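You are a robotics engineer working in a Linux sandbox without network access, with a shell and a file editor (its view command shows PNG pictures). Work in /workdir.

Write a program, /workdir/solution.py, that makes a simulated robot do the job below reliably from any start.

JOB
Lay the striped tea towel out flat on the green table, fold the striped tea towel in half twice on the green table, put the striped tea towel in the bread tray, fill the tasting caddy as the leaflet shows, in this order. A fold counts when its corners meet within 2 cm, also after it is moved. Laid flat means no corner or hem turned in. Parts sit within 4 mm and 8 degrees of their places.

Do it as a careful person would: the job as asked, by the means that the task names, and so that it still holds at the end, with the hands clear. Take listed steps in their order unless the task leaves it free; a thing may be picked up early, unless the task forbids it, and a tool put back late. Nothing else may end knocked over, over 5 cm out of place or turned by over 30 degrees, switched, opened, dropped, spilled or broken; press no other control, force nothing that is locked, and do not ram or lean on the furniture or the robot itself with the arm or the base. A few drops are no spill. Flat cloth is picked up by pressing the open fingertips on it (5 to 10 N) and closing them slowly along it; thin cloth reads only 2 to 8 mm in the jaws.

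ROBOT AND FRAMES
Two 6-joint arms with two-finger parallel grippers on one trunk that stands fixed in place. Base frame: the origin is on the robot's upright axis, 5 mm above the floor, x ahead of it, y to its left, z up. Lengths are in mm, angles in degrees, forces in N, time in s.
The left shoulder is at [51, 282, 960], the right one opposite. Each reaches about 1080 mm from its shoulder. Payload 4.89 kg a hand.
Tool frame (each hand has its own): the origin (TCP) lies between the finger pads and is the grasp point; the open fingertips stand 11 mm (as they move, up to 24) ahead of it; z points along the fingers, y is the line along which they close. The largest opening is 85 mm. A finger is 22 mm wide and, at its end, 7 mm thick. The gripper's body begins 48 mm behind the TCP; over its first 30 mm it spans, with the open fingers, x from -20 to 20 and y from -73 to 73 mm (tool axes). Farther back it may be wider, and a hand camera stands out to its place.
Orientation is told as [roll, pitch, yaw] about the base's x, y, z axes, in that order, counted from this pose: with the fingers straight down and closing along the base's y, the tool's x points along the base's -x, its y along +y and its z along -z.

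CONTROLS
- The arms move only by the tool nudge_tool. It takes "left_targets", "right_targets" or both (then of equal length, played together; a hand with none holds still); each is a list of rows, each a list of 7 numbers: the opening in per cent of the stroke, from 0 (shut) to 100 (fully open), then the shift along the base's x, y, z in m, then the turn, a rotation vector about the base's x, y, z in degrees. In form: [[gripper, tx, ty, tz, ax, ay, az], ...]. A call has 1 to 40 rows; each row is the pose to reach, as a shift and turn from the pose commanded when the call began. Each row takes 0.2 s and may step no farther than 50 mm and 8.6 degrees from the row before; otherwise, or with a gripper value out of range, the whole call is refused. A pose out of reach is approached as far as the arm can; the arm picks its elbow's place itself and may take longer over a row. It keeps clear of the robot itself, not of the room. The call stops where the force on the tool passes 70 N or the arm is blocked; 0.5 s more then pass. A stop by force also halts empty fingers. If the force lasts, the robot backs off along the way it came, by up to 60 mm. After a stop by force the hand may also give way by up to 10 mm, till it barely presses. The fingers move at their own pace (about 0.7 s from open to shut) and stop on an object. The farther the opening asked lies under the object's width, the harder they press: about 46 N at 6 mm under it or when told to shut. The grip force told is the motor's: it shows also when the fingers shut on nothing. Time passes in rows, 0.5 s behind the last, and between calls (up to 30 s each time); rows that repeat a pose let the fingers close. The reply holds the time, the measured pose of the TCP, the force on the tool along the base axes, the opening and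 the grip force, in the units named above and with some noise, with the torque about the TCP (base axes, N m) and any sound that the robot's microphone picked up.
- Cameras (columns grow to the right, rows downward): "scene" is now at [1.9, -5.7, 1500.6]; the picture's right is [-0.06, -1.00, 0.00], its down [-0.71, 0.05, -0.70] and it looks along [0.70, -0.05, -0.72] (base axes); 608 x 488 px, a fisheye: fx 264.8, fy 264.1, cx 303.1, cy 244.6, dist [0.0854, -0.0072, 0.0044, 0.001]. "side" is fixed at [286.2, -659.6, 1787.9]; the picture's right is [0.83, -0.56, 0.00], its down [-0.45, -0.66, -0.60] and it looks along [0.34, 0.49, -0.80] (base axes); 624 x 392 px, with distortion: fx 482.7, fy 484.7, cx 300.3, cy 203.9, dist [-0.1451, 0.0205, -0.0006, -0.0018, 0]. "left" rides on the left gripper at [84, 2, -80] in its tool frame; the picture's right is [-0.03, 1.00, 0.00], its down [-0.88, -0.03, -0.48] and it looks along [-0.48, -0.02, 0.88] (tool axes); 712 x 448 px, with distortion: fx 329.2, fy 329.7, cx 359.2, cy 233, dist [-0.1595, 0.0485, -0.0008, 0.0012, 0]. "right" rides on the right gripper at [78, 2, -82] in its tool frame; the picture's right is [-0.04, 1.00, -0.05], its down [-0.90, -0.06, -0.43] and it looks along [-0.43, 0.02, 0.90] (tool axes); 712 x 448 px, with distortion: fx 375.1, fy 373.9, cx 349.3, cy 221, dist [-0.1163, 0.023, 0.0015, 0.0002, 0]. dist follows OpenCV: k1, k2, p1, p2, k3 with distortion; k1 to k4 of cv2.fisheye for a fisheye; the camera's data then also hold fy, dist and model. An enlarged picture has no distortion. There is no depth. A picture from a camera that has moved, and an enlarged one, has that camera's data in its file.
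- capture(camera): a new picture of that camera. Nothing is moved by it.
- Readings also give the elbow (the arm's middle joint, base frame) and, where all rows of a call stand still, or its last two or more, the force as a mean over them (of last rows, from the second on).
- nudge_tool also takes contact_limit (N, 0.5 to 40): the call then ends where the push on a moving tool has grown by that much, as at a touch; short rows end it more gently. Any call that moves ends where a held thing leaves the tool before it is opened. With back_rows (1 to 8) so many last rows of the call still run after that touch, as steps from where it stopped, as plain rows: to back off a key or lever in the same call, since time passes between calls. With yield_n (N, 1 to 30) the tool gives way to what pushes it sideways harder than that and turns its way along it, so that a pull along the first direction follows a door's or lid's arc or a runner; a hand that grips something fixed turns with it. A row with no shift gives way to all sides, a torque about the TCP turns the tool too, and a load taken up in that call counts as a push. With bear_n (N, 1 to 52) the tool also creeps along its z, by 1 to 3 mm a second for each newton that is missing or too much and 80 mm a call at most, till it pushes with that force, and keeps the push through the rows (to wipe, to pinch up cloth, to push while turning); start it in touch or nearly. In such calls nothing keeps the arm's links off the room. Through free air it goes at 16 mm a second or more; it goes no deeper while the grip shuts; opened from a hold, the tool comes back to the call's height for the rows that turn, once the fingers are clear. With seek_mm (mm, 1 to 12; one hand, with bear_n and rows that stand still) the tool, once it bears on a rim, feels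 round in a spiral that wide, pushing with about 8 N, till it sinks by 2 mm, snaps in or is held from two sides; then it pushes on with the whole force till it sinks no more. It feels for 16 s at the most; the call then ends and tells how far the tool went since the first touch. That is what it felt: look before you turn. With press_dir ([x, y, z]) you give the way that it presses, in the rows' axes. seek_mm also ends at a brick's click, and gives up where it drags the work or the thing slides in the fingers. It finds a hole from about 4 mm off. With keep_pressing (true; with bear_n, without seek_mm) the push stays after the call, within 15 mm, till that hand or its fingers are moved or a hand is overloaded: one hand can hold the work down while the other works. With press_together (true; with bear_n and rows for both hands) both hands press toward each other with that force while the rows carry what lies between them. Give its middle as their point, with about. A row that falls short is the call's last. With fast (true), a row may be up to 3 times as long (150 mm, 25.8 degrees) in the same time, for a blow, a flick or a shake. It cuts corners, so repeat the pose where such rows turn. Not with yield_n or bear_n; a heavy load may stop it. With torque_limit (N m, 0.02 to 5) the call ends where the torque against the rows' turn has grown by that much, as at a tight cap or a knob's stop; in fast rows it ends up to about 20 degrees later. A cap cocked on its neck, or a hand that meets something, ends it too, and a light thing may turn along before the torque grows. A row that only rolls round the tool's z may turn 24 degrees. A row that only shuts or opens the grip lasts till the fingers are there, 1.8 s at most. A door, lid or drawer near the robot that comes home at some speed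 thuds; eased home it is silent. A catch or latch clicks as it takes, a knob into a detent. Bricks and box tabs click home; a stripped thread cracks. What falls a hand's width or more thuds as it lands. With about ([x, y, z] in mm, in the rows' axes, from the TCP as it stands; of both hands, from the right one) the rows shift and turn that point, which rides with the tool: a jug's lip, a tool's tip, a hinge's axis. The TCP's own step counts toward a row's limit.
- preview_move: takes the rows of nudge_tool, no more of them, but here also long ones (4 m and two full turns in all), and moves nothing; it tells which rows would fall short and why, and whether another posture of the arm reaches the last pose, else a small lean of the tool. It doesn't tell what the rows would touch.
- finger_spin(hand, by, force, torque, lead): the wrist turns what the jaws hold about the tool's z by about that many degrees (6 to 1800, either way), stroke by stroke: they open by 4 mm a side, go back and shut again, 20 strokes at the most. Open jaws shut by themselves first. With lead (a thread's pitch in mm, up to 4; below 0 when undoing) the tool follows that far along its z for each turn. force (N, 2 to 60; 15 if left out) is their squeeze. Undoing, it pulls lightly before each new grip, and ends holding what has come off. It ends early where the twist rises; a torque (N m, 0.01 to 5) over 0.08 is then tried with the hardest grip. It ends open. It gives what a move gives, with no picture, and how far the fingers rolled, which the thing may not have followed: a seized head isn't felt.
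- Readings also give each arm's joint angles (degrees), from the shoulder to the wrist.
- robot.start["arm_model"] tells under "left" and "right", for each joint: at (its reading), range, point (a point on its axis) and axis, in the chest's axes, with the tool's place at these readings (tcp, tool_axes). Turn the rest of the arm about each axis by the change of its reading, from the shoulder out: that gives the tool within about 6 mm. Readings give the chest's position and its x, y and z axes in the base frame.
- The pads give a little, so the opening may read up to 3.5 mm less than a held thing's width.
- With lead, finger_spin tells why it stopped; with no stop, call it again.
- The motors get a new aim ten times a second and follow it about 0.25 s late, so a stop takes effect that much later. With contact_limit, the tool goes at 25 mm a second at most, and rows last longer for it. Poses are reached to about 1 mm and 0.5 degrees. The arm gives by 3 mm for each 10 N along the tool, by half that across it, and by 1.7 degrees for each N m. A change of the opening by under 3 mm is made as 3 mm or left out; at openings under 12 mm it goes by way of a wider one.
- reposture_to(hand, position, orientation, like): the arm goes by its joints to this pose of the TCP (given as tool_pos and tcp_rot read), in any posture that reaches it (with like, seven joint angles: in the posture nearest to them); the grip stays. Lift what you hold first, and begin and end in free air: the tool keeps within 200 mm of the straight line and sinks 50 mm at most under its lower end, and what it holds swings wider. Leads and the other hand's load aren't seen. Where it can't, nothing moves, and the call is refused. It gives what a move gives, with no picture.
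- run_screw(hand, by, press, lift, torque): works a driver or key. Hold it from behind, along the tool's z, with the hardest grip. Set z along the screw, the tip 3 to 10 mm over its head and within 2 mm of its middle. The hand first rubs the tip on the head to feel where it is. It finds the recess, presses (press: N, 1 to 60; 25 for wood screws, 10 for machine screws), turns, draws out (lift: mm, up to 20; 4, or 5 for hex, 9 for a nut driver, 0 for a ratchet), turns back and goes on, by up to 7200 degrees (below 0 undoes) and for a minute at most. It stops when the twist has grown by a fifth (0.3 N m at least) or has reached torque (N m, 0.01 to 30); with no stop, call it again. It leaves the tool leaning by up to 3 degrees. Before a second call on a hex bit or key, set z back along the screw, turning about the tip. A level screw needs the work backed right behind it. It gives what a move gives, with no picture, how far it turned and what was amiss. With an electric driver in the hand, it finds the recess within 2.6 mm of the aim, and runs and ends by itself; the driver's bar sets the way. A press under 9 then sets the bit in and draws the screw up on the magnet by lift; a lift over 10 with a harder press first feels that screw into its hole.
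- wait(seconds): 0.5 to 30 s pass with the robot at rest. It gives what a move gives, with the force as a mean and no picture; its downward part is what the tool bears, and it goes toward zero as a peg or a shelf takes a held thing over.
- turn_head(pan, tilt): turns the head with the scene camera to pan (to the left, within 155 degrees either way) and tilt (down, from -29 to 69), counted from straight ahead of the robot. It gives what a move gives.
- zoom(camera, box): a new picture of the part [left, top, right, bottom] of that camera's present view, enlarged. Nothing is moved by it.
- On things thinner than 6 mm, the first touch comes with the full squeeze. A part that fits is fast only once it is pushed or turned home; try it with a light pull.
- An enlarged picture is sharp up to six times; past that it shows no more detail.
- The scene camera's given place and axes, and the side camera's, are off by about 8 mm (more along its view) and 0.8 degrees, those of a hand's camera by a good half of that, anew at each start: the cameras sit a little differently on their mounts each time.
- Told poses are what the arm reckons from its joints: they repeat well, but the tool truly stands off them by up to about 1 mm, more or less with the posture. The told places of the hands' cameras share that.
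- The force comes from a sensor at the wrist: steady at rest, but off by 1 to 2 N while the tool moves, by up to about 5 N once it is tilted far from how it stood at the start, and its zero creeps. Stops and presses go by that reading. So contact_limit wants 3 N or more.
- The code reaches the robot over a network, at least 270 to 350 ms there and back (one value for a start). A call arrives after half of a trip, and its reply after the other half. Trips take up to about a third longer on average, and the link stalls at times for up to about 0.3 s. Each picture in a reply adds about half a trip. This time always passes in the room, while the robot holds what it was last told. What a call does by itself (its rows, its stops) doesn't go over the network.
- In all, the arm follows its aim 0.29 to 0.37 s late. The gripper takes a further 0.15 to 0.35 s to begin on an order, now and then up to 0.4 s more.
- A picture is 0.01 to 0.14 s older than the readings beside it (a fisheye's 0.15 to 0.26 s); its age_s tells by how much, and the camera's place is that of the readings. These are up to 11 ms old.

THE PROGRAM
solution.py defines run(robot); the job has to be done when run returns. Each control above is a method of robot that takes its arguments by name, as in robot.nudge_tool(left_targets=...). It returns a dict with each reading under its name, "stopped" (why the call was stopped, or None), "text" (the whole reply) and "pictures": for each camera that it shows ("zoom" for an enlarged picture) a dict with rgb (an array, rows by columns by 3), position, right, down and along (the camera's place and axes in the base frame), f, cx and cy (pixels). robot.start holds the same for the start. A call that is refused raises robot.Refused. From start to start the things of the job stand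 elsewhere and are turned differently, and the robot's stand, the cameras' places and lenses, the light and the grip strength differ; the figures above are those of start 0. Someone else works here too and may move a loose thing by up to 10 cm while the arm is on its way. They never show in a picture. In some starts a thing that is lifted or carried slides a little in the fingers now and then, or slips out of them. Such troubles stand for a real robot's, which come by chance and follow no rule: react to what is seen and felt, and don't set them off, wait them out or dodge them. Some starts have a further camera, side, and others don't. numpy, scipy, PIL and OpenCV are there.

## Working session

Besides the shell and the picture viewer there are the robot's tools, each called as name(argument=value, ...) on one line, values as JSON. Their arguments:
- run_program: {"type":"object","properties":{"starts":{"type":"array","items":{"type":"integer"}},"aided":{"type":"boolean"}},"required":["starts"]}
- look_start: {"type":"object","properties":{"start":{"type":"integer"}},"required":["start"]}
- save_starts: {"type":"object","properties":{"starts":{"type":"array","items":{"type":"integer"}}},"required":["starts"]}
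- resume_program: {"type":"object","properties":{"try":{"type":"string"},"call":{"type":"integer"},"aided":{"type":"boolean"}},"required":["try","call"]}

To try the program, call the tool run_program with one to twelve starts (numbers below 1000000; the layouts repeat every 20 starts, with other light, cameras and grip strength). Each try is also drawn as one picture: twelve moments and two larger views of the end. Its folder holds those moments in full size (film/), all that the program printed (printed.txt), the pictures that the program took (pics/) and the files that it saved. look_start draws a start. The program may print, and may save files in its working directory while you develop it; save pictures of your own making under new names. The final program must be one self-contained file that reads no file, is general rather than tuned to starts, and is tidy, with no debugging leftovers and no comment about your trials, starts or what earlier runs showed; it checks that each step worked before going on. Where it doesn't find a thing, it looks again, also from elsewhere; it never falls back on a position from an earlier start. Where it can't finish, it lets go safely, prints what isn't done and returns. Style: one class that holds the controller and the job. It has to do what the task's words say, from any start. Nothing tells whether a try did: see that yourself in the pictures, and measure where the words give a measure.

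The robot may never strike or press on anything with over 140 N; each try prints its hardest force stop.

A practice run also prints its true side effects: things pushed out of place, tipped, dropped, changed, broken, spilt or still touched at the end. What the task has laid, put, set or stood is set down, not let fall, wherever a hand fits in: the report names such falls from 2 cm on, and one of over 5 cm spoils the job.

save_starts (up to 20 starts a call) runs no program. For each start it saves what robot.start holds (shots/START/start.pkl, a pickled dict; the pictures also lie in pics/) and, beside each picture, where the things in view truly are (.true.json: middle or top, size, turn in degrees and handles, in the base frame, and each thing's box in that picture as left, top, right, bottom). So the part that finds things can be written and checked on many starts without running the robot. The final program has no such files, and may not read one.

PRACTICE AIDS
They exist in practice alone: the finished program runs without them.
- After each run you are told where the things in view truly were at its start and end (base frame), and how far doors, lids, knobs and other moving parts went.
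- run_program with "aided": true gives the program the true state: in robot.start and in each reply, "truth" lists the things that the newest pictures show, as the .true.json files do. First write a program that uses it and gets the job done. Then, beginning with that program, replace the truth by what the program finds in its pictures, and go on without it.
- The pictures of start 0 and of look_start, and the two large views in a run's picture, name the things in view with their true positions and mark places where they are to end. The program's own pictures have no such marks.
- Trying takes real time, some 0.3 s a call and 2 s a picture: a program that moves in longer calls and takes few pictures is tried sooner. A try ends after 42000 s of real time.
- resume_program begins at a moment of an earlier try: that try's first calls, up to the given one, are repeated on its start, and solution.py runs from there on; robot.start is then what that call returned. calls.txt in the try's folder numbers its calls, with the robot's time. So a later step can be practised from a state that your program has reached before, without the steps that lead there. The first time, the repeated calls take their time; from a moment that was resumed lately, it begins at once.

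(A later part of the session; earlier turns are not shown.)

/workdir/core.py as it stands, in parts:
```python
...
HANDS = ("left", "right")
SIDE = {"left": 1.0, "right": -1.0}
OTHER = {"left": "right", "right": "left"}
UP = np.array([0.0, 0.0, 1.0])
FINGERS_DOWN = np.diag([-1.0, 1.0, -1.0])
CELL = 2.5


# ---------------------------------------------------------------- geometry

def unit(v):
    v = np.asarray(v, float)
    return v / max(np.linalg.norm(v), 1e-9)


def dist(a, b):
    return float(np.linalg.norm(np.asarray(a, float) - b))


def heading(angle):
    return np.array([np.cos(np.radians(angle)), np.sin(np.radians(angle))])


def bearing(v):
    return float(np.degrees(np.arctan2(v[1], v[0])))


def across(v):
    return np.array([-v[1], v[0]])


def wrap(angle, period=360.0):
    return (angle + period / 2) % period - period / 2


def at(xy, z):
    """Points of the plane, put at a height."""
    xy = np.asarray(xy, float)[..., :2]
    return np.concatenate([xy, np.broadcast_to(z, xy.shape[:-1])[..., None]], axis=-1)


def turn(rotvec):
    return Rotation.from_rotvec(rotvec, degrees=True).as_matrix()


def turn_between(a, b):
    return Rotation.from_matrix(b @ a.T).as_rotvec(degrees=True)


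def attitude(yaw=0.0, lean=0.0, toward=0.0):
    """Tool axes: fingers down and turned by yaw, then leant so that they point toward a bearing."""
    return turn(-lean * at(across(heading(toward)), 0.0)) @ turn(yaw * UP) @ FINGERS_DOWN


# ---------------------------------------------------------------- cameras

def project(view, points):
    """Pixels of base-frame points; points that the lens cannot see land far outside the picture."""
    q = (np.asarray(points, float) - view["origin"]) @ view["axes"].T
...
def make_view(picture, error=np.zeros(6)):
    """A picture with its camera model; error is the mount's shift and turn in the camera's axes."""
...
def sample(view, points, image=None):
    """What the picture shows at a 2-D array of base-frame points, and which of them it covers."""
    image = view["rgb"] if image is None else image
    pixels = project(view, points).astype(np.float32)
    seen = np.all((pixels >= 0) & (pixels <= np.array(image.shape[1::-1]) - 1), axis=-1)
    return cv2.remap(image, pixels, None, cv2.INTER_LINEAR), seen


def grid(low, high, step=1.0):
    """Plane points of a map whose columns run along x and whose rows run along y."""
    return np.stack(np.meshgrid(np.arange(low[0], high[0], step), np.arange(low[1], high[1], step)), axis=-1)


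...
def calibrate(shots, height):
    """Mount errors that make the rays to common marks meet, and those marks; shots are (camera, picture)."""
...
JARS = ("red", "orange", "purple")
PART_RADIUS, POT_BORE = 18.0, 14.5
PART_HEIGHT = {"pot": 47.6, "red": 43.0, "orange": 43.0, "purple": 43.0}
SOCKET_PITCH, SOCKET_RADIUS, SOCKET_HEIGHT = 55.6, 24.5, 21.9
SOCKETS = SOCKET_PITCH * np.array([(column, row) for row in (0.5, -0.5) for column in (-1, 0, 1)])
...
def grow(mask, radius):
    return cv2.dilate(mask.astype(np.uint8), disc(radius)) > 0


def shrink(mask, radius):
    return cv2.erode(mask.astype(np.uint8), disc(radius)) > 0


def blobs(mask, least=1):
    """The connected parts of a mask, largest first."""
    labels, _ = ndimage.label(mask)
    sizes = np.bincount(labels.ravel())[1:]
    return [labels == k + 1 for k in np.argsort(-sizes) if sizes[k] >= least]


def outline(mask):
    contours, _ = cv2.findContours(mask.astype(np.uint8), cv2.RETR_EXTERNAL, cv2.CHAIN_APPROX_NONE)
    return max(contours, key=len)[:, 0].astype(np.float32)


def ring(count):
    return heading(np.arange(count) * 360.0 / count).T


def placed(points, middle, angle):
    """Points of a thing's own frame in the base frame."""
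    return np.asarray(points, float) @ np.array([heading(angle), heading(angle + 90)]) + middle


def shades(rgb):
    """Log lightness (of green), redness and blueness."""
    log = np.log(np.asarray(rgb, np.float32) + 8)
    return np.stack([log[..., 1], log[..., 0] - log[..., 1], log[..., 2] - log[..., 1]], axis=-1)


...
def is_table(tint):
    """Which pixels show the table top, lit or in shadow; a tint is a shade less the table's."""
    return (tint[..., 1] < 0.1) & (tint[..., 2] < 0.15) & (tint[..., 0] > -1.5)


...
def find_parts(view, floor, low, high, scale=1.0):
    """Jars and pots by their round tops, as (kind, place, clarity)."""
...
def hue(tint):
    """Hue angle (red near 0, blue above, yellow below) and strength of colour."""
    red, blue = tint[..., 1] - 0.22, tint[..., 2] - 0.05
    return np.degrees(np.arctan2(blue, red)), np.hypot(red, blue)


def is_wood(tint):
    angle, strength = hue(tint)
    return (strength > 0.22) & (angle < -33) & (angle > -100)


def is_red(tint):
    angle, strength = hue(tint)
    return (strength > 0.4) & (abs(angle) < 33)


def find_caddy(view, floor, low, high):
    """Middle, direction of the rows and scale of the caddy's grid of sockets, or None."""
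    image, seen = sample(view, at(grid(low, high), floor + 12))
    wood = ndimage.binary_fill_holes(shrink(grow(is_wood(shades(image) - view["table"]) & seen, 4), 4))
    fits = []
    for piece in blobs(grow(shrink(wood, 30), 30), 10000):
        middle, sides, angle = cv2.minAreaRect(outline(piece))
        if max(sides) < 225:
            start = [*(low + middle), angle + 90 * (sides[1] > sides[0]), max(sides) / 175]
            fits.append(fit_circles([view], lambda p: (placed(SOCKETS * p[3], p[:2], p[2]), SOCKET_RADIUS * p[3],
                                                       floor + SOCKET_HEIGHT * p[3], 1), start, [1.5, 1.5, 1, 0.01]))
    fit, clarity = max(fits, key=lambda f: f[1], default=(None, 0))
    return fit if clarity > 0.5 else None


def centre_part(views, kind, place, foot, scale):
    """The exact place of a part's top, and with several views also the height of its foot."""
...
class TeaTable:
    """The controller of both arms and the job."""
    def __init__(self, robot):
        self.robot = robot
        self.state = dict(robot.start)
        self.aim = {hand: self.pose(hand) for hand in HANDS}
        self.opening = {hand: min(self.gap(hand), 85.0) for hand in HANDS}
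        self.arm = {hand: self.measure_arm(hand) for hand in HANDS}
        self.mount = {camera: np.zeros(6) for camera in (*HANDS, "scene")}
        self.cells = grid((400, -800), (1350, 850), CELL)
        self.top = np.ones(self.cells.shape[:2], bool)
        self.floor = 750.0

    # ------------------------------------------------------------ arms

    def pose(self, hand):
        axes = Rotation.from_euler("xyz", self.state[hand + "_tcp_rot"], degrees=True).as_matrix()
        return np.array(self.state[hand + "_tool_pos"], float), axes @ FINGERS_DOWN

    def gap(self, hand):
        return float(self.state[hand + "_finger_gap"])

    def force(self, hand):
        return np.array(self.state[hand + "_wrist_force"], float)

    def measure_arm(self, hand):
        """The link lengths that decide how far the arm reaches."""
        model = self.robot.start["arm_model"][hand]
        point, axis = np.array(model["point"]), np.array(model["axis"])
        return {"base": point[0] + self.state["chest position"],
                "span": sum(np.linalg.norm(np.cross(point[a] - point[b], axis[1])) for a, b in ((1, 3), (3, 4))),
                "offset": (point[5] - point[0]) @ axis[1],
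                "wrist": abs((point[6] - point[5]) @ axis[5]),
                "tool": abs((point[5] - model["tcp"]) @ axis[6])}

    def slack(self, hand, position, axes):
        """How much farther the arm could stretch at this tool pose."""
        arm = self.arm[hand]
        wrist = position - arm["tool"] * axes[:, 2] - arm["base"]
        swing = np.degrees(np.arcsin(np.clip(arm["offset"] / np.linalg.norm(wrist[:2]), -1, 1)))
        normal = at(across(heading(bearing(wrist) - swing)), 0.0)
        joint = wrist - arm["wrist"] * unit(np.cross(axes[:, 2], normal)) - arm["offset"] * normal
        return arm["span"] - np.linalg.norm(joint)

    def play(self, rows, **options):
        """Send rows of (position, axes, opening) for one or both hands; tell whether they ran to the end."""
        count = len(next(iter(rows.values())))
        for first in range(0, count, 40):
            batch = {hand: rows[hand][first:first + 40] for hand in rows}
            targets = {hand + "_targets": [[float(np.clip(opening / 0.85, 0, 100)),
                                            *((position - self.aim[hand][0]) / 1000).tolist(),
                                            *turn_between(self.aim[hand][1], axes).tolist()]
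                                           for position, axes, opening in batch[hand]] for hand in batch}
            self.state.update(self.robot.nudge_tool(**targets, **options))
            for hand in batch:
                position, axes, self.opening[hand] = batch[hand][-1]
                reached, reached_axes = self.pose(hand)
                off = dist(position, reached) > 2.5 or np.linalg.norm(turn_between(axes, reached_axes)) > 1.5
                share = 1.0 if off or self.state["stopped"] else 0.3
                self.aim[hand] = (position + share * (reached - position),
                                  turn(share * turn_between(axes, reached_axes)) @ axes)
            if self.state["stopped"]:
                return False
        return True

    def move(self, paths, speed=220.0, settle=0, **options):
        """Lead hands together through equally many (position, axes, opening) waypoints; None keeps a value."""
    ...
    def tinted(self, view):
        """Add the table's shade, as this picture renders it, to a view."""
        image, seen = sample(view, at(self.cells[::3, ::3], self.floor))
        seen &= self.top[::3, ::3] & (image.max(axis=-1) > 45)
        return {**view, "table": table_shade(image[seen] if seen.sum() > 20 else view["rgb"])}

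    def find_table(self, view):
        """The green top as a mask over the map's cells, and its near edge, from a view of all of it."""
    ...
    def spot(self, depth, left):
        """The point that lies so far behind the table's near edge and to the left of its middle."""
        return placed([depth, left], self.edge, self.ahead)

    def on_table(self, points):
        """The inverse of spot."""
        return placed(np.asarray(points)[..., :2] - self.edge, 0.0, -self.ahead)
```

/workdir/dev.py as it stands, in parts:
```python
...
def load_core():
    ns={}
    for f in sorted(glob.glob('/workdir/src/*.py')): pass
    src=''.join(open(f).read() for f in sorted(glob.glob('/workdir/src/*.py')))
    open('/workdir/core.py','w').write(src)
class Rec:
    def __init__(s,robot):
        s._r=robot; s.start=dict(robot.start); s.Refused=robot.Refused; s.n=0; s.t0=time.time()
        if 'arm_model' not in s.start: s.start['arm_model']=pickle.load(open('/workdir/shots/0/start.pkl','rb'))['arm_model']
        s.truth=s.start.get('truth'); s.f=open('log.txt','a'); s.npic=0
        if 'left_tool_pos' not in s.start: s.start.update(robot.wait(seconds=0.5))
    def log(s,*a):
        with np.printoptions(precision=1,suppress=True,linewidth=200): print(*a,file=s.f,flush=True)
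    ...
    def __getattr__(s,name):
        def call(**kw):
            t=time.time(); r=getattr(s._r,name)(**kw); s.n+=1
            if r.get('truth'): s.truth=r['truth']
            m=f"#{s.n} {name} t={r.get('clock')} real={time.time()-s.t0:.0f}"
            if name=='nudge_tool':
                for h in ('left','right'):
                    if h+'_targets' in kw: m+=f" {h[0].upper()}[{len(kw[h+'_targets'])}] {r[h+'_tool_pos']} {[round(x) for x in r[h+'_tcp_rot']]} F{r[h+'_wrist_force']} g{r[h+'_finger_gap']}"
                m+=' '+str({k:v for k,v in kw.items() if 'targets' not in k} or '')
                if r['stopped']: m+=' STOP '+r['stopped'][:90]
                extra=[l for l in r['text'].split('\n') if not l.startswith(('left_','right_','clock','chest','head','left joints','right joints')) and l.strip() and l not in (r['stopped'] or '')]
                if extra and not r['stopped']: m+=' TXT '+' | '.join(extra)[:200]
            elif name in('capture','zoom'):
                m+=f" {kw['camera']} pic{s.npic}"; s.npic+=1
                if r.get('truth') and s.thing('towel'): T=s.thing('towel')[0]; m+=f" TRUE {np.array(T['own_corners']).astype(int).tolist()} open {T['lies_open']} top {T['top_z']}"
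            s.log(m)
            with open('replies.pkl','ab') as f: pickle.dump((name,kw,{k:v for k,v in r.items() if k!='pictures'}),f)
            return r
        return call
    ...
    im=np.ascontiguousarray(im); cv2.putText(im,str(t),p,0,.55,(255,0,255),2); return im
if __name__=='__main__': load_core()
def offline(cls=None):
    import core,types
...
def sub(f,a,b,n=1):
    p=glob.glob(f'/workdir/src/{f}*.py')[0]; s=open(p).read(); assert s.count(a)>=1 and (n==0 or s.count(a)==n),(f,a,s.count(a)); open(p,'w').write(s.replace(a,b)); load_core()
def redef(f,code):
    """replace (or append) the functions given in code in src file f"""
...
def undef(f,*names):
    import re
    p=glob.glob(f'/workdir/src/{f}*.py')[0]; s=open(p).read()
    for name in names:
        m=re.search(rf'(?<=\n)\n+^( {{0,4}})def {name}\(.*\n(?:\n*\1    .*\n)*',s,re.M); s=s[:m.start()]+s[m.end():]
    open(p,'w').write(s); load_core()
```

View /workdir/v/a.png

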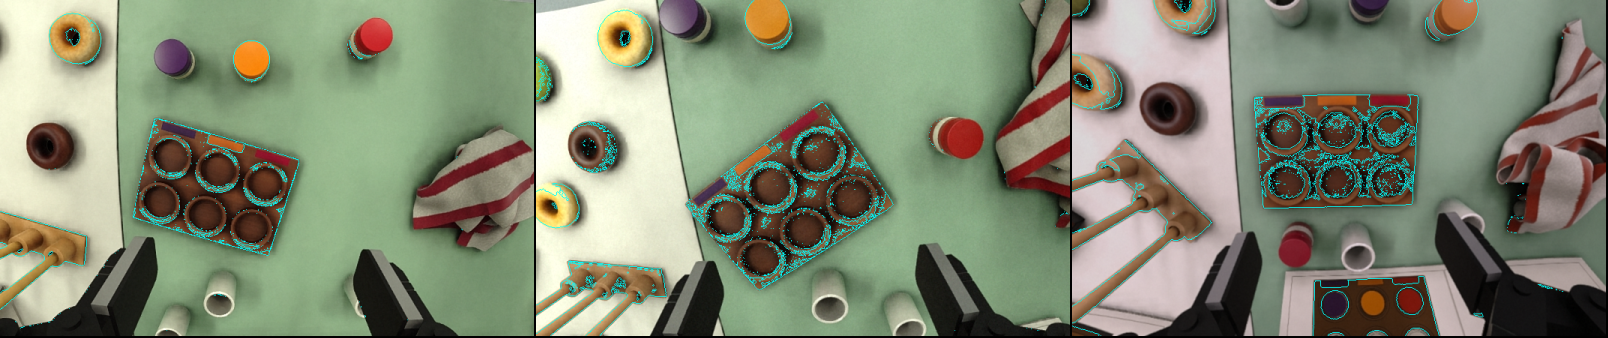

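```bash
cd /workdir && python3 - <<'E'
from dev import *
redef('c_','''
def is_wood(tint):
    """Warm colours of any kind: wood is told from stripes and lids by its breadth."""
    angle, strength = hue(tint)
    return (strength > 0.17) & (tint[..., 1] > 0.25) & (angle < 75) & (angle > -100)


def find_tray(view, floor, low, high):
    """Middle, direction of the long side, length and width of the tray, or None."""
    image, seen = sample(view, at(grid(low, high, 2), floor + TRAY_HEIGHT))
    for piece in blobs(grow(shrink(is_wood(shades(image) - view["table"]) & seen, 12), 12), 8000):
        middle, sides, angle = cv2.minAreaRect(outline(piece) * 2)
        if 150 < min(sides) < 260 and 215 < max(sides) < 330 and 4 * piece.sum() > 0.7 * np.prod(sides):
            return low + middle, wrap(angle + 90 * (sides[1] > sides[0]), 180), max(sides), min(sides)
    return None
''')
sub('c_','ndimage.binary_fill_holes(shrink(grow(is_wood(shades(image) - view["table"]) & seen, 4), 4))','ndimage.binary_fill_holes(is_wood(shades(cv2.blur(image, (3, 3))) - view["table"]) & seen)')
sub('c_','18.0, 14.5','17.4, 14.3')
sub('c_','{"pot": 47.6, "red": 43.0, "orange": 43.0, "purple": 43.0}','{"pot": 47.9, "red": 42.4, "orange": 42.4, "purple": 42.4}\nTRAY_HEIGHT = 30.0')
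sub('a_','''    return cv2.remap(image, pixels, None, cv2.INTER_LINEAR), seen
''','''    if "hidden" in view:
        seen &= cv2.remap(view["hidden"], pixels, None, cv2.INTER_NEAREST) == 0
    return cv2.remap(image, pixels, None, cv2.INTER_LINEAR), seen
''')
sub('a_','''CELL = 2.5
''','''CELL = 2.5
LEVELS = np.array([3.0, 26.0, 36.0, 56.0, 90.0, 130.0, 175.0, 240.0, 330.0])


class Trouble(Exception):
    """A step of the job could not be done."""
''')
sub('a_','''

# ---------------------------------------------------------------- cameras
''','''

def tip_reach(opening):
    """How far the fingertips stand ahead of the TCP."""
    return float(np.interp(opening, [0, 35, 55, 70, 85], [24.0, 23.5, 20.5, 16.5, 11.0]))


def finger_balls(opening):
    """Both fingers as balls (x, y, z, radius) in the tool frame."""
    half, tip = opening / 2, tip_reach(opening)
    shape = [(6, half + 4, tip - 5, 5.5), (5, half + 6, tip - 18, 7), (4, half + 9, tip - 32, 10),
             (0, half + 18, tip - 50, 18), (0, 38 + 0.18 * opening, -60, 22)]
    return np.unique([(a * x, b * y, z, r) for x, y, z, r in shape for a in (1, -1) for b in (1, -1)], axis=0)


# ---------------------------------------------------------------- cameras
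''')
undef('m_','slack','look')
redef('m_','''
    def measure_arm(self, hand):
        """The arm's link lengths and the place of its camera."""
        model = self.robot.start["arm_model"][hand]
        point, axis = np.array(model["point"]), np.array(model["axis"])
        upper, lower = (np.linalg.norm(np.cross(point[a] - point[b], axis[1])) for a, b in ((1, 3), (3, 4)))
        position, axes = self.pose(hand)
        camera = self.robot.start["pictures"][hand]
        return {"base": point[0] + self.state["chest position"], "upper": upper, "lower": lower,
                "offset": (point[5] - point[0]) @ axis[1],
                "wrist": abs((point[6] - point[5]) @ axis[5]),
                "tool": abs((point[5] - model["tcp"]) @ axis[6]),
                "camera": (np.array(camera["position"]) - 14 * np.array(camera["along"]) - position) @ axes}

    def wrist_joints(self, hand, position, axes):
        """The three wrist joints' places at a tool pose, from the tool inward."""
        arm = self.arm[hand]
        last = position - arm["tool"] * axes[:, 2]
        out = (last - arm["base"])[:2]
        swing = np.degrees(np.arcsin(np.clip(arm["offset"] / np.linalg.norm(out), -1, 1)))
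        normal = at(across(heading(bearing(out) - swing)), 0.0)
        middle = last - arm["wrist"] * unit(np.cross(axes[:, 2], normal))
        return last, middle, middle - arm["offset"] * normal

    def slack(self, hand, position, axes):
        """How much farther the arm could stretch at a tool pose."""
        arm = self.arm[hand]
        return arm["upper"] + arm["lower"] - dist(self.wrist_joints(hand, position, axes)[2], arm["base"])

    def outward(self, hand, place):
        """The bearing of a place from the arm's base."""
        return bearing(place[:2] - self.arm[hand]["base"][:2])

    def balls(self, hand, position, axes, opening):
        """Hand, wrist and the end of the forearm at a tool pose, as balls (x, y, z, radius)."""
        arm = self.arm[hand]
        tool = np.vstack([finger_balls(opening), [*arm["camera"], 27],
                          [(0, 0, -z, r) for z, r in ((75, 36), (115, 55), (160, 42), (200, 42), (248, 48))]])
        last, middle, first = self.wrist_joints(hand, position, axes)
        span = min(dist(first, arm["base"]), arm["upper"] + arm["lower"])
        inward = unit(arm["base"] - first)
        cosine = (span ** 2 + arm["lower"] ** 2 - arm["upper"] ** 2) / (2 * span * arm["lower"])
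        forearm = cosine * inward + np.sqrt(max(1 - cosine ** 2, 0)) * unit(UP - inward[2] * inward)
        wrist = [(last + middle) / 2, middle, (middle + first) / 2, *(first + k * forearm for k in (0, 70, 140, 210))]
        return np.vstack([np.c_[position + tool[:, :3] @ axes.T, tool[:, 3]], np.c_[wrist, np.full(len(wrist), 50.0)]])

    def fingertips(self, place, height, axes, opening):
        """The waypoint that has the fingertips' lowest edge at this height over a place on the table."""
        overhang = 11 * abs(axes[2, 0]) + (opening / 2 + 7) * abs(axes[2, 1])
        return at(place, self.floor + height + overhang) - tip_reach(opening) * axes[:, 2], axes, opening

    def travel(self, goals, height=130.0, **options):
        """Bring hands to waypoints, by way of a height over the table that clears what stands on it."""
        paths = {}
        for hand, (position, axes, opening) in goals.items():
            start = self.aim[hand][0]
            paths[hand] = [(at(start, max(start[2], self.floor + height)), None, None),
                           (at(position, max(position[2], self.floor + height)), axes, opening),
                           (position, axes, opening)]
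        return self.move(paths, **options) and self.arrived(goals)

    def arrived(self, goals):
        return all(dist(self.pose(hand)[0], goal[0]) < 4 for hand, goal in goals.items())

    def rest(self, hand):
        """A waypoint out of the way of the other arm and of the head's view."""
        return self.arm[hand]["base"] + [430, SIDE[hand] * 40, 110], attitude(), 85.0

    def look(self, camera, around=None):
        """A new view with the table's shade; with base-frame points given, one that is enlarged on them."""
        view = self.tinted(self.unmasked(camera, self.robot.capture(camera=camera)["pictures"][camera]))
        if around is None:
            return view
        pixels = np.clip(project(view, around), 0, view["rgb"].shape[1::-1])
        box = np.r_[np.floor(pixels.min(axis=0)), np.ceil(pixels.max(axis=0))].astype(int)
        if min(box[2:] - box[:2]) < 20:
            return view
        return self.tinted(self.unmasked(camera, self.robot.zoom(camera=camera, box=box.tolist())["pictures"]["zoom"]))

    def unmasked(self, camera, picture, pose=None):
        """The view of a picture, without the parts that the camera's own fingers hide."""
        view = make_view(picture, self.mount[camera])
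        if camera in HANDS:
            position, axes, opening = pose or (*self.pose(camera), self.gap(camera))
            view["hidden"] = np.zeros(view["rgb"].shape[:2], np.uint8)
            half, tip = opening / 2, tip_reach(opening)
            finger = [(13, half - 2, tip + 2), (13, half + 11, tip + 2), (14, half - 2, tip - 40), (15, half + 23, tip - 40)]
            links = finger[2:] + [(22, 5, -50), (22, 76, -50), (20, half + 35, tip - 48)]
            for shape, side in itertools.product((finger, links), (1, -1)):
                points = np.array([(a * x, side * y, z) for x, y, z in shape for a in (1, -1)]) @ axes.T + position
                pixels = project(view, points)
                cv2.fillConvexPoly(view["hidden"], cv2.convexHull(pixels[pixels[:, 0] > -1e3].astype(np.int32)), 1)
        return view
''')
sub('m_','''        self.floor = 750.0
''','''        self.floor = 750.0
        self.scale = 1.0
        self.parts = []
''')
redef('n_','''
    def cell_of(self, points):
        """Index of the map's cells at some points."""
        index = np.rint((np.asarray(points)[..., :2] - self.cells[0, 0]) / CELL).astype(int)
        index = np.clip(index, 0, np.array(self.top.shape[::-1]) - 1)
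        return index[..., 1], index[..., 0]

    def vantage(self, hand, target, yaw, height, back=0.0, off=12.0):
        """A waypoint whose camera, at a height, sees a target so many degrees off the vertical."""
        while True:
            axes = attitude(yaw, -back, yaw)
            camera = at(target - height * np.tan(np.radians(off)) * heading(yaw), self.floor + height)
            position = camera - axes @ self.arm[hand]["camera"] + 12 * UP
            if self.slack(hand, position, axes) > 8:
                return position, axes, 85.0
            if abs(wrap(yaw - self.outward(hand, target))) < 50 and back > -20:
                back, off = back - 3, off + 2
            else:
                target = target - 10 * heading(self.outward(hand, target))

    def survey(self):
        """Find the table, calibrate the hands' cameras over it and map what stands on it."""
        self.travel({hand: self.rest(hand) for hand in HANDS})
        for pan, tilt in ((0, 42), (8, 36), (-8, 48)):
            self.robot.turn_head(pan=pan, tilt=tilt)
            if self.find_table(self.look("scene", at([(520, 700), (520, -640), (1300, 0)], self.floor))):
                break
        else:
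            raise Trouble("the green table was not found")
        side = self.breadth / 2
        tour = [((200, 150, 0, 400, 5), (200, 150 - side, 0, 400, 5)),
                ((270, 60, -90, 380, 5), (270, 100 - side, 90, 360, 0)),
                ((300, 180, -45, 300, -10), (130, 160 - side, 20, 300, 0)),
                ((280, side - 190, 70, 400, 5), (280, 170 - side, -80, 360, 0)),
                ((370, 170, 0, 340, 8), (390, 160 - side, 0, 320, 8)),
                ((270, side - 180, -90, 400, 8), (270, 260 - side, 80, 360, 5))]
        shots, poses = [], []
        for stop in tour:
            self.travel({hand: self.vantage(hand, self.spot(depth, left), self.ahead + yaw, height, back)
                         for hand, (depth, left, yaw, height, back) in zip(HANDS, stop)}, settle=2)
            shots += [(hand, self.robot.capture(camera=hand)["pictures"][hand]) for hand in HANDS]
            poses += [(*self.pose(hand), self.gap(hand)) for hand in HANDS]
        mounts, marks = calibrate(shots, self.floor)
        if len(marks) < 50:
            raise Trouble("the cameras show too little to be calibrated")
        self.mount.update(mounts)
        self.floor = np.percentile(marks[:, 2], 4) - 0.5
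        self.map_table([self.tinted(self.unmasked(*shot, pose)) for shot, pose in zip(shots, poses)])

    def bare_cells(self, views, points):
        """Where any of the views sees the bare table, and where any of them sees at all."""
        bare, covered = np.zeros((2, *points.shape[:2]), bool)
        for view in views:
            image, seen = sample(view, at(points, self.floor), cv2.GaussianBlur(view["rgb"], (0, 0), 0.7))
            bare |= seen & is_table(shades(image) - view["table"])
            covered |= seen
        return bare, covered

    def map_table(self, views):
        """Fix the table's edges, the leaflet, the tray, the caddy and the parts from calibrated views."""
        over = [view for view in views if self.on_table(view["origin"])[0] > 70]
        bare = blobs(grow(shrink(self.bare_cells(over, self.cells)[0] & grow(self.top, 25), 3), 3))[0]
        depth, left = self.on_table(self.cells[bare]).T
        strips = np.arange(left.min() + 30, left.max() - 30, 20)
        front = [self.spot(depth[abs(left - s) < 10].min(), s) for s in strips]
        dx, dy, *point = cv2.fitLine(np.float32(front), cv2.DIST_L1, 0, 0.01, 0.001)[:, 0].astype(float)
        self.edge, self.ahead = np.array(point), wrap(bearing([dx, dy]) - 90, 180)
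        depth, left = self.on_table(self.cells[bare]).T
        far, (right_end, left_end) = np.percentile(depth, 99.8), np.percentile(left, [0.2, 99.8])
        self.edge, self.breadth = self.spot(0, (left_end + right_end) / 2), left_end - right_end
        depth, left = np.moveaxis(self.on_table(self.cells), -1, 0)
        self.top = (depth > 0) & (depth < far) & (abs(left) < self.breadth / 2)
        self.map_leaflet(self.top & ~self.bare_cells(views, self.cells)[0], depth > far - 60)
        self.touch_table(bare)
        low, high = self.cells[self.top].min(axis=0) - 30, self.cells[self.top].max(axis=0) + 30
        caddies = [c for c in (find_caddy(view, self.floor, low, high) for view in views)
                   if c is not None and not self.leaflet[self.cell_of(c[:2])]]
        trays = [t for t in (find_tray(view, self.floor, low, high) for view in views) if t is not None]
        if not caddies or not trays:
            raise Trouble("the caddy or the tray was not found")
        self.caddy = min(caddies, key=lambda c: sum(dist(c[:2], other[:2]) for other in caddies))
        self.tray = min(trays, key=lambda t: sum(dist(t[0], other[0]) for other in trays))
        self.scale = float(np.median([caddy[3] for caddy in caddies]))
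        self.note_parts(views)

    def map_leaflet(self, taken, rear):
        """The height of the leaflet, which leans back from its foot at the rear of the table."""
        self.leaflet = np.zeros(taken.shape)
        for piece in blobs(shrink(taken | ~self.top, 16) & self.top, 1500):
            if (piece & rear).sum() > 1000:
                depth, left = self.on_table(self.cells[grow(piece, 16) & self.top]).T
                strips = np.arange(left.min() + 40, left.max() - 40, 10)
                foot = np.float32([(s, depth[abs(left - s) < 5].min()) for s in strips])
                dx, dy, x, y = cv2.fitLine(foot, cv2.DIST_L1, 0, 0.01, 0.001)[:, 0]
                span = left.min() - 15, left.max() + 15
                depth, left = np.moveaxis(self.on_table(self.cells), -1, 0)
                behind = depth - y - (left - x) * dy / dx
                self.leaflet = np.clip(12 + 2.2 * behind, 0, 320) * (behind > 0) * (left > span[0]) * (left < span[1])
                return

    def touch_table(self, bare):
        """Feel the table's height with shut fingers, at a bare place."""
        room = ndimage.distance_transform_edt(bare & self.top)
        room[np.linalg.norm(self.cells - self.arm["left"]["base"][:2], axis=-1) > 860] = 0
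        place = self.cells[np.unravel_index(room.argmax(), room.shape)]
        self.travel({"left": self.fingertips(place, 12, attitude(), 0.0), "right": self.rest("right")}, settle=2)
        idle = self.force("left")[2]
        if not self.move({"left": [self.fingertips(place, -10, attitude(), 0.0)]}, speed=8, contact_limit=4):
            self.floor = self.pose("left")[0][2] - tip_reach(0) + 0.05 * (self.force("left")[2] - idle)
        self.travel({"left": self.rest("left")})

    def sightings(self, views, low, high):
        """The parts that some views show standing on the green table, the clearest first."""
        groups = []
        for view in views:
            for kind, place, clarity in find_parts(view, self.floor, low, high, self.scale):
                if self.top[self.cell_of(place)] and not self.leaflet[self.cell_of(place)]:
                    group = next((g for g in groups if g[0][0] == kind and dist(g[0][1], place) < 8), None)
                    if group is None:
                        groups.append([(kind, place, clarity)])
                    else:
                        group.append((kind, place, clarity))
        parts = []
        for group in sorted(groups, key=lambda g: -sum(clarity ** 6 for _, _, clarity in g)):
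            place = np.median([place for _, place, _ in group], axis=0)
            if max(clarity for _, _, clarity in group) > 0.8 and all(dist(place, p["place"]) > 33 for p in parts):
                parts.append({"kind": group[0][0], "place": place})
        return parts

    def note_parts(self, views):
        """Bring the list of parts up to date with what the views show."""
        low, high = self.cells[self.top].min(axis=0) - 30, self.cells[self.top].max(axis=0) + 30
        seen = self.sightings(views, low, high)
        for old in self.parts:
            gone = self.bare_cells(views, old["place"] + grid((-8, -8), (9, 9), 4))[0].mean() > 0.5
            if not gone and all(dist(old["place"], part["place"]) > 30 for part in seen):
                seen.append(old)
        self.parts = [part for kind in PART_HEIGHT
                      for part in [p for p in seen if p["kind"] == kind][:3 if kind == "pot" else 1]]

    def covers(self, middle, angle, length, width):
        """The map's cells under a rectangle."""
        return np.all(abs(placed(self.cells - middle, 0.0, -angle)) < [length / 2, width / 2], axis=-1)

    def relief(self, parts, tray=True):
        """Heights of what stands on the table; the neighbouring tables count as full."""
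        depth, left = np.moveaxis(self.on_table(self.cells), -1, 0)
        beside = abs(left) - self.breadth / 2
        heights = np.maximum(self.leaflet, (beside > 15) * np.where(depth > 190, 170.0, 33.0 * (depth > 0)))
        if tray:
            heights[self.covers(*self.tray)] = TRAY_HEIGHT + 4
        heights[self.covers(self.caddy[:2], self.caddy[2], 177 * self.scale, 130 * self.scale)] = 25
        for part in parts:
            heights[np.linalg.norm(self.cells - part["place"], axis=-1) < 18.5 * self.scale] = 54 + part.get("foot", 0)
        return heights

    def room_map(self, heights):
        """For each of the LEVELS, the distance from each cell to anything that reaches above that level."""
        return np.array([CELL * cv2.distanceTransform((heights <= level).astype(np.uint8), cv2.DIST_L2, 5)
                         .clip(0, 400) for level in LEVELS])

    def clearance(self, room, balls):
        """The least sideways distance from some balls to what stands around them."""
        bottom = balls[:, 2] - 0.75 * balls[:, 3] - self.floor
        level = np.clip(np.searchsorted(LEVELS, bottom) - 1, 0, len(LEVELS) - 1)
        return float((room[(level, *self.cell_of(balls))] - balls[:, 3]).min())
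''')
open('src/p_parts.py','w').write('''
    # ------------------------------------------------------------ jars and pots

    def part_grip(self, part, foot, axes, opening, lift=0.0, place=None):
        """The waypoint at which the pads lie on the upper half of a part."""
        place = part["place"] if place is None else place
        pads = at(place, self.floor + foot + lift + PART_HEIGHT[part["kind"]] * self.scale - 10)
        return pads - 10 * axes[:, 2], axes, opening

    def plan_carry(self, part, goal, foot, extra=0.0):
        """The hand and its axes for taking a part and for setting it down upright, with room at both ends."""
        room = self.room_map(np.maximum(self.relief([p for p in self.parts if p is not part]), extra))
        width, plans = 36 * self.scale, []
        for hand, lean in itertools.product(("right", "left"), (0, 10, -10, 18, -18, 25, -25, -32, -38)):
            ends = []
            for place, level, opening, wish in ((part["place"], part.get("foot", 0), width + 14, 12),
                                                (goal, foot, width + 8, 7)):
                choices = [(-1e3, None)]
                for spin in range(-150, 151, 10) if lean >= 0 else (*range(110, 171, 10), *range(-170, -109, 10)):
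                    yaw = self.outward(hand, place) + SIDE[hand] * 9 + spin
                    grip = self.part_grip(part, level, attitude(yaw, lean, yaw), opening, place=place)
                    if min(self.slack(hand, grip[0] + lift * UP, grip[1]) for lift in (0, 90)) > 6:
                        free = self.clearance(room, self.balls(hand, *grip))
                        choices.append((min(free - wish, 0) - 0.02 * abs(spin), grip[1]))
                ends.append(max(choices, key=lambda choice: choice[0]))
            plans.append((ends[0][0] + ends[1][0] - 0.15 * abs(lean), hand, ends[0][1], ends[1][1]))
            if plans[-1][0] > -3:
                break
        merit, *plan = max(plans, key=lambda p: p[0])
        if merit < -100:
            raise Trouble(f"the {part['kind']} part is out of reach")
        return plan

    def spot_part(self, hand, part, reach):
        """Look for a part within some reach of its place and note where it stands; tell how far that is off."""
        old = part["place"]
        view = self.look(hand)
        others = [p["place"] for p in self.parts if p is not part]
        found = [p["place"] for p in self.sightings([view], old - reach - 45, old + reach + 45)
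                 if p["kind"] == part["kind"] and all(dist(p["place"], other) > 25 for other in others)]
        if not found:
            return None
        part["place"] = centre_part([view], part["kind"], found[0], self.floor + part.get("foot", 0), self.scale)[0]
        return dist(old, part["place"])

    def swing(self, hand, goal, height=130.0, **options):
        """Travel with one hand, turning the wrist the way that keeps it within its range; the other hand rests."""
        if dist(self.aim[OTHER[hand]][0], self.rest(OTHER[hand])[0]) > 20:
            self.travel({OTHER[hand]: self.rest(OTHER[hand])})
        return self.travel({hand: goal}, height, **options)

    def take_part(self, part, goal, foot, extra):
        """Find a part anew, grip it and lift it; tell the hand and its axes for setting it down, or None."""
        for yaw, height in ((0, 270), (50, 340), (-50, 380)):
            hand = "right" if self.on_table(part["place"])[1] < 100 else "left"
            self.swing(hand, self.vantage(hand, part["place"], self.outward(hand, part["place"]) + yaw, height, 5),
                       settle=1)
            if self.spot_part(hand, part, 130) is not None:
                break
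        else:
            return None
        width = 36 * self.scale
        hand, axes, end_axes = self.plan_carry(part, goal, foot, extra)
        level = part.get("foot", 0)
        if not self.swing(hand, self.part_grip(part, level, axes, width + 14, 42), settle=1):
            return None
        shift = self.spot_part(hand, part, 15)
        if shift is None or shift > 8:
            return None
        grip = self.part_grip(part, level, axes, width + 14)
        if self.move({hand: [self.part_grip(part, level, axes, width + 14, 30), grip]}, speed=50, contact_limit=6):
            self.move({hand: [(None, None, width - 7)]}, settle=2)
            if abs(self.gap(hand) - width) < 4.5 and self.state[hand + "_gripper_force"] > 5:
                return hand, end_axes
            self.move({hand: [(None, None, width + 14)]})
        self.move({hand: [(grip[0] + 70 * UP, None, None)]})
        return None

    def holds_part(self, hand):
        return self.gap(hand) > 36 * self.scale - 5

    def carry_part(self, part, goal, foot=0.0, extra=0.0):
        """Move a part to a place on the table, or into a socket whose floor is at foot; tell whether it got there."""
        taken = self.take_part(part, goal, foot, extra)
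        if taken is None:
            return False
        hand, axes = taken
        start = part["place"]
        rim = SOCKET_HEIGHT * self.scale - foot if foot else 0.0
        there = self.swing(hand, self.part_grip(part, foot, axes, None, rim + 8, goal), 125, speed=160, settle=1)
        if not self.holds_part(hand):
            part.update(place=self.pose(hand)[0][:2], foot=0.0)
            return False
        if not there:
            goal, foot, axes = start, part.get("foot", 0), self.aim[hand][1]
            self.swing(hand, self.part_grip(part, foot, axes, None, 20, goal), 125, speed=160)
        self.move({hand: [self.part_grip(part, foot, axes, None, -6, goal)]}, speed=15, contact_limit=5)
        self.move({hand: [(None, None, 36 * self.scale + 8)]}, settle=1)
        self.move({hand: [(self.aim[hand][0] + 60 * UP, None, None)]}, speed=120)
        part.update(place=np.array(goal), foot=foot)
        return there
''')
redef('m_','''
    def travel(self, goals, height=130.0, **options):
        """Bring hands to waypoints by way of a height over the table, turning each wrist within its range."""
        paths = {}
        for hand, (position, axes, opening) in goals.items():
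            start, start_axes = self.aim[hand]
            lifted, over = (at(p, max(p[2], self.floor + height)) for p in (start, position))
            yaws = [self.wrist_yaw(hand, p, a) for p, a in ((start, start_axes), (position, axes))]
            halfway = turn((yaws[1] - yaws[0]) / 2 * UP) @ start_axes
            halfway = turn(turn_between(halfway, turn((yaws[0] - yaws[1]) / 2 * UP) @ axes) / 2) @ halfway
            middle = (lifted + over) / 2
            while self.slack(hand, middle, halfway) < 5:
                middle = middle + 10 * unit(self.arm[hand]["base"] - middle) * [1, 1, 0.2]
            paths[hand] = [(lifted, None, None), (middle, halfway, opening), (over, axes, opening), (position, None, None)]
        return self.move(paths, **options) and self.arrived(goals)

    def wrist_yaw(self, hand, position, axes):
        """The tool's yaw, counted without a jump over the range of the arm's last joint."""
        straight = self.outward(hand, self.wrist_joints(hand, position, axes)[2])
        return straight + wrap(bearing([axes[1, 1] - axes[0, 0], -axes[1, 0] - axes[0, 1]]) - straight)
''')
E
python3 - <<'E'
p='/workdir/dev.py'; s=open(p).read()
s=s.replace('''        if 'left_tool_pos' not in s.start: s.start.update(robot.wait(seconds=0.5))
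''','''        if 'left_tool_pos' not in s.start: s.start.update(robot.wait(seconds=0.5)); s.n+=1
        if not all(h in s.start.get('pictures',{}) for h in ('left','right')):
            s.start['pictures']={h:robot.capture(camera=h)['pictures'][h] for h in ('left','right')}; s.n+=2
''').replace('''            with open('replies.pkl','ab') as f: pickle.dump((name,kw,{k:v for k,v in r.items() if k!='pictures'}),f)
''','''            with open('replies.pkl','ab') as f: pickle.dump((name,kw,{**r,'pictures':{c:{**p,'rgb':cv2.imencode('.png',p['rgb'],[cv2.IMWRITE_PNG_COMPRESSION,1])[1]} for c,p in r.get('pictures',{}).items()}}),f)
''').replace("if __name__=='__main__': load_core()\n","")+'''
def decode(r): return {**r,'pictures':{c:{**p,'rgb':cv2.imdecode(p['rgb'],1)} for c,p in r['pictures'].items()}}
def save(j,name):
    pickle.dump({**{k:v for k,v in j.__dict__.items() if k!='robot' and not callable(v)},'ncall':j.robot.n},open(f'state_{name}.pkl','wb')); j.robot.log('STATE',name,'call',j.robot.n)
def restore(j,run,name,live=True):
    d=pickle.load(open(f'/workdir/runs/{run}/state_{name}.pkl','rb'))
    if live: j.robot.n+=d['ncall']
    j.__dict__.update(d); return j
def startno(): return int(os.getcwd().split('start')[-1].split('_')[0])
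def trace(cls,*names):
    for n in names:
        def w(self,*a,_f=getattr(cls,n),_n=n,**k):
            t=time.process_time(); r=_f(self,*a,**k); self.robot.log('>>',_n,short(a),'=',short(r),f'cpu {time.process_time()-t:.1f}'); return r
        setattr(cls,n,w)
def short(x):
    if isinstance(x,dict): return {k:short(v) for k,v in x.items() if k not in('rgb',)} if 'rgb' not in x else 'view'
    if isinstance(x,(list,tuple)): return [short(v) for v in x]
    if isinstance(x,np.ndarray): return np.round(x.astype(float),1).tolist() if x.size<9 else 'arr'
    if isinstance(x,(float,np.floating)): return round(float(x),2)
    if isinstance(x,(np.bool_,np.integer)): return x.item()
    return x
if __name__=='__main__': load_core()
'''
open(p,'w').write(s)
E
python3 dev.py; cat > solution.py <<'E'
import sys
sys.path.insert(0,'/workdir')
from core import *
from dev import *
trace(TeaTable,'plan_carry','spot_part','carry_part','survey')
def run(robot):
    r=Rec(robot); j=TeaTable(r)
    j.survey(); save(j,'survey')
    r.log('MAP',short([j.floor,j.edge,j.ahead,j.breadth,j.caddy,j.tray,j.parts]))
    c=j.caddy; S=placed(SOCKETS*j.scale,c[:2],wrap(c[2]+90,180)-90)
    for part,s in zip(j.parts,S):
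        for k in range(3):
            if j.carry_part(part,s,11*j.scale): break
    j.swing('right',j.vantage('right',c[:2],0,280,8),settle=1); j.look('right',at(c[:2]+120*ring(8),j.floor+30))
E
```

```text
(no output)
```

run_program(starts=[38,27,28], aided=true)

```text
start 38: the program ran to its end; ended at 200 s after 94 calls; force stops 0; side effects: none; picture: runs/007_start38/film.png
truly, at the start (base frame, mm): striped tea towel middle [777.0, 68.0, 767.0], its own corners [[897.0, 78.0, 748.0], [808.0, 113.0, 748.0], [634.0, 13.0, 748.0], [756.0, 102.0, 796.0]], 20% lying open; green table top [875.0, 84.0, 747.0], turned -89.0 degrees; bread tray top [832.0, 305.0, 752.0], turned -40.0 degrees; strawberry jam jar middle [769.0, -78.0, 770.0], turned -179.0 degrees; spoon pot middle [978.0, -132.0, 773.0], turned -140.0 degrees; marmalade jar middle [649.0, -251.0, 770.0], turned 150.0 degrees; spoon pot middle [934.0, -218.0, 773.0], turned -142.0 degrees; blueberry jam jar middle [634.0, -329.0, 770.0], turned -149.0 degrees; spoon pot middle [1053.0, -334.0, 773.0], turned -164.0 degrees; plain mini bagel middle [635.0, -407.0, 758.0], turned -106.0 degrees
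truly, at the end (base frame, mm): striped tea towel middle [777.0, 68.0, 767.0], its own corners [[897.0, 78.0, 748.0], [808.0, 113.0, 748.0], [634.0, 13.0, 748.0], [756.0, 102.0, 796.0]], 20% lying open; green table top [875.0, 84.0, 747.0], turned -89.0 degrees; bread tray top [832.0, 305.0, 752.0], turned -40.0 degrees; strawberry jam jar middle [775.0, -217.0, 783.0], turned 171.0 degrees; spoon pot middle [856.0, -238.0, 786.0], turned 175.0 degrees; marmalade jar middle [649.0, -251.0, 770.0], turned 150.0 degrees; spoon pot middle [825.0, -187.0, 786.0], turned -112.0 degrees; blueberry jam jar middle [835.0, -320.0, 783.0], turned 99.0 degrees; spoon pot middle [886.0, -289.0, 786.0], turned -179.0 degrees; tasting caddy middle [829.0, -254.0, 759.0], turned -59.0 degrees; dowel middle [923.0, -453.0, 822.0], turned 174.0 degrees; dowel middle [915.0, -498.0, 822.0], turned 174.0 degrees; cocoa mini bagel middle [745.0, -471.0, 758.0], turned -27.0 degrees; dowel rest middle [919.0, -496.0, 763.0], turned -96.0 degrees; plain mini bagel middle [635.0, -407.0, 758.0], turned -106.0 degrees; dowel middle [914.0, -547.0, 822.0], turned 174.0 degrees

start 27: the program ran to its end; ended at 240 s after 105 calls; force stops 0; side effects: none; picture: runs/007_start27/film.png
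truly, at the start (base frame, mm): striped tea towel middle [770.0, -120.0, 747.0], its own corners [[891.0, -66.0, 741.0], [789.0, -95.0, 732.0], [660.0, -137.0, 732.0], [789.0, -89.0, 774.0]], 19% lying open; green table top [901.0, -70.0, 731.0], turned -95.0 degrees; bread tray top [857.0, 142.0, 736.0], turned -86.0 degrees; strawberry jam jar middle [618.0, -327.0, 751.0], turned 173.0 degrees; spoon pot middle [921.0, -249.0, 754.0], turned 158.0 degrees; marmalade jar middle [986.0, -453.0, 751.0], turned 148.0 degrees; spoon pot middle [923.0, -354.0, 754.0], turned 163.0 degrees; blueberry jam jar middle [668.0, -420.0, 751.0], turned 176.0 degrees; spoon pot middle [690.0, -204.0, 754.0], turned 173.0 degrees; plain mini bagel middle [621.0, -528.0, 742.0], turned -133.0 degrees; green tea mini bagel middle [628.0, -678.0, 742.0], turned 71.0 degrees; bread tray middle [857.0, 142.0, 747.0], turned -86.0 degrees; cocoa mini bagel middle [758.0, -581.0, 742.0], turned -60.0 degrees; tasting caddy middle [821.0, -390.0, 741.0], turned -66.0 degrees; plain mini bagel middle [744.0, -670.0, 742.0], turned -173.0 degrees
truly, at the end (base frame, mm): striped tea towel middle [770.0, -120.0, 747.0], its own corners [[891.0, -66.0, 741.0], [789.0, -95.0, 732.0], [660.0, -137.0, 732.0], [789.0, -89.0, 774.0]], 19% lying open; green table top [901.0, -70.0, 731.0], turned -95.0 degrees; bread tray top [857.0, 142.0, 736.0], turned -86.0 degrees; strawberry jam jar middle [776.0, -350.0, 763.0], turned 169.0 degrees; spoon pot middle [826.0, -328.0, 765.0], turned 154.0 degrees; marmalade jar middle [1013.0, -312.0, 748.0], turned -126.0 degrees; spoon pot middle [847.0, -377.0, 765.0], turned 142.0 degrees; blueberry jam jar middle [821.0, -448.0, 763.0], turned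 -170.0 degrees; spoon pot middle [869.0, -426.0, 765.0], turned 134.0 degrees; tasting caddy middle [821.0, -390.0, 741.0], turned -66.0 degrees; dowel middle [889.0, -599.0, 808.0], turned -172.0 degrees; cocoa mini bagel middle [758.0, -581.0, 742.0], turned -60.0 degrees; dowel middle [898.0, -643.0, 808.0], turned -172.0 degrees; plain mini bagel middle [621.0, -528.0, 742.0], turned -133.0 degrees; dowel rest middle [900.0, -646.0, 747.0], turned -82.0 degrees; dowel middle [905.0, -691.0, 808.0], turned -172.0 degrees

start 28: the program ran to its end; ended at 194 s after 90 calls; force stops 0; side effects: none; picture: runs/007_start28/film.png
truly, at the start (base frame, mm): striped tea towel middle [746.0, 143.0, 756.0], its own corners [[779.0, 180.0, 735.0], [713.0, 240.0, 735.0], [708.0, 189.0, 735.0], [730.0, 151.0, 801.0]], 19% lying open; green table top [865.0, 149.0, 734.0], turned -84.0 degrees; bread tray top [839.0, 434.0, 739.0], turned -80.0 degrees; strawberry jam jar middle [763.0, -53.0, 757.0], turned -166.0 degrees; spoon pot middle [836.0, -3.0, 760.0], turned 158.0 degrees; marmalade jar middle [692.0, -131.0, 757.0], turned -141.0 degrees; spoon pot middle [991.0, -39.0, 760.0], turned -170.0 degrees; blueberry jam jar middle [670.0, -247.0, 757.0], turned -155.0 degrees; spoon pot middle [977.0, -155.0, 760.0], turned -150.0 degrees; plain mini bagel middle [710.0, -378.0, 746.0], turned -93.0 degrees; bread tray middle [839.0, 434.0, 748.0], turned -80.0 degrees; cocoa mini bagel middle [799.0, -381.0, 746.0], turned -64.0 degrees; tasting caddy middle [843.0, -178.0, 746.0], turned -72.0 degrees; green tea mini bagel middle [701.0, -490.0, 746.0], turned 94.0 degrees; plain mini bagel middle [851.0, -450.0, 746.0], turned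 -169.0 degrees; dowel middle [968.0, -404.0, 808.0], turned -150.0 degrees
truly, at the end (base frame, mm): striped tea towel middle [746.0, 143.0, 756.0], its own corners [[779.0, 180.0, 735.0], [713.0, 240.0, 735.0], [708.0, 189.0, 735.0], [730.0, 151.0, 801.0]], 19% lying open; green table top [865.0, 149.0, 734.0], turned -84.0 degrees; bread tray top [839.0, 434.0, 739.0], turned -80.0 degrees; strawberry jam jar middle [798.0, -129.0, 770.0], turned -172.0 degrees; spoon pot middle [855.0, -111.0, 773.0], turned 150.0 degrees; marmalade jar middle [692.0, -131.0, 757.0], turned -141.0 degrees; spoon pot middle [892.0, -225.0, 773.0], turned 141.0 degrees; blueberry jam jar middle [835.0, -242.0, 770.0], turned -158.0 degrees; spoon pot middle [872.0, -167.0, 773.0], turned -99.0 degrees; tasting caddy middle [843.0, -178.0, 746.0], turned -72.0 degrees; dowel middle [968.0, -404.0, 808.0], turned -150.0 degrees; cocoa mini bagel middle [799.0, -381.0, 746.0], turned -64.0 degrees; plain mini bagel middle [710.0, -378.0, 746.0], turned -93.0 degrees; dowel middle [991.0, -444.0, 808.0], turned -150.0 degrees; plain mini bagel middle [851.0, -450.0, 746.0], turned -169.0 degrees; leaflet middle [1159.0, -32.0, 862.0], turned -77.0 degrees
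```

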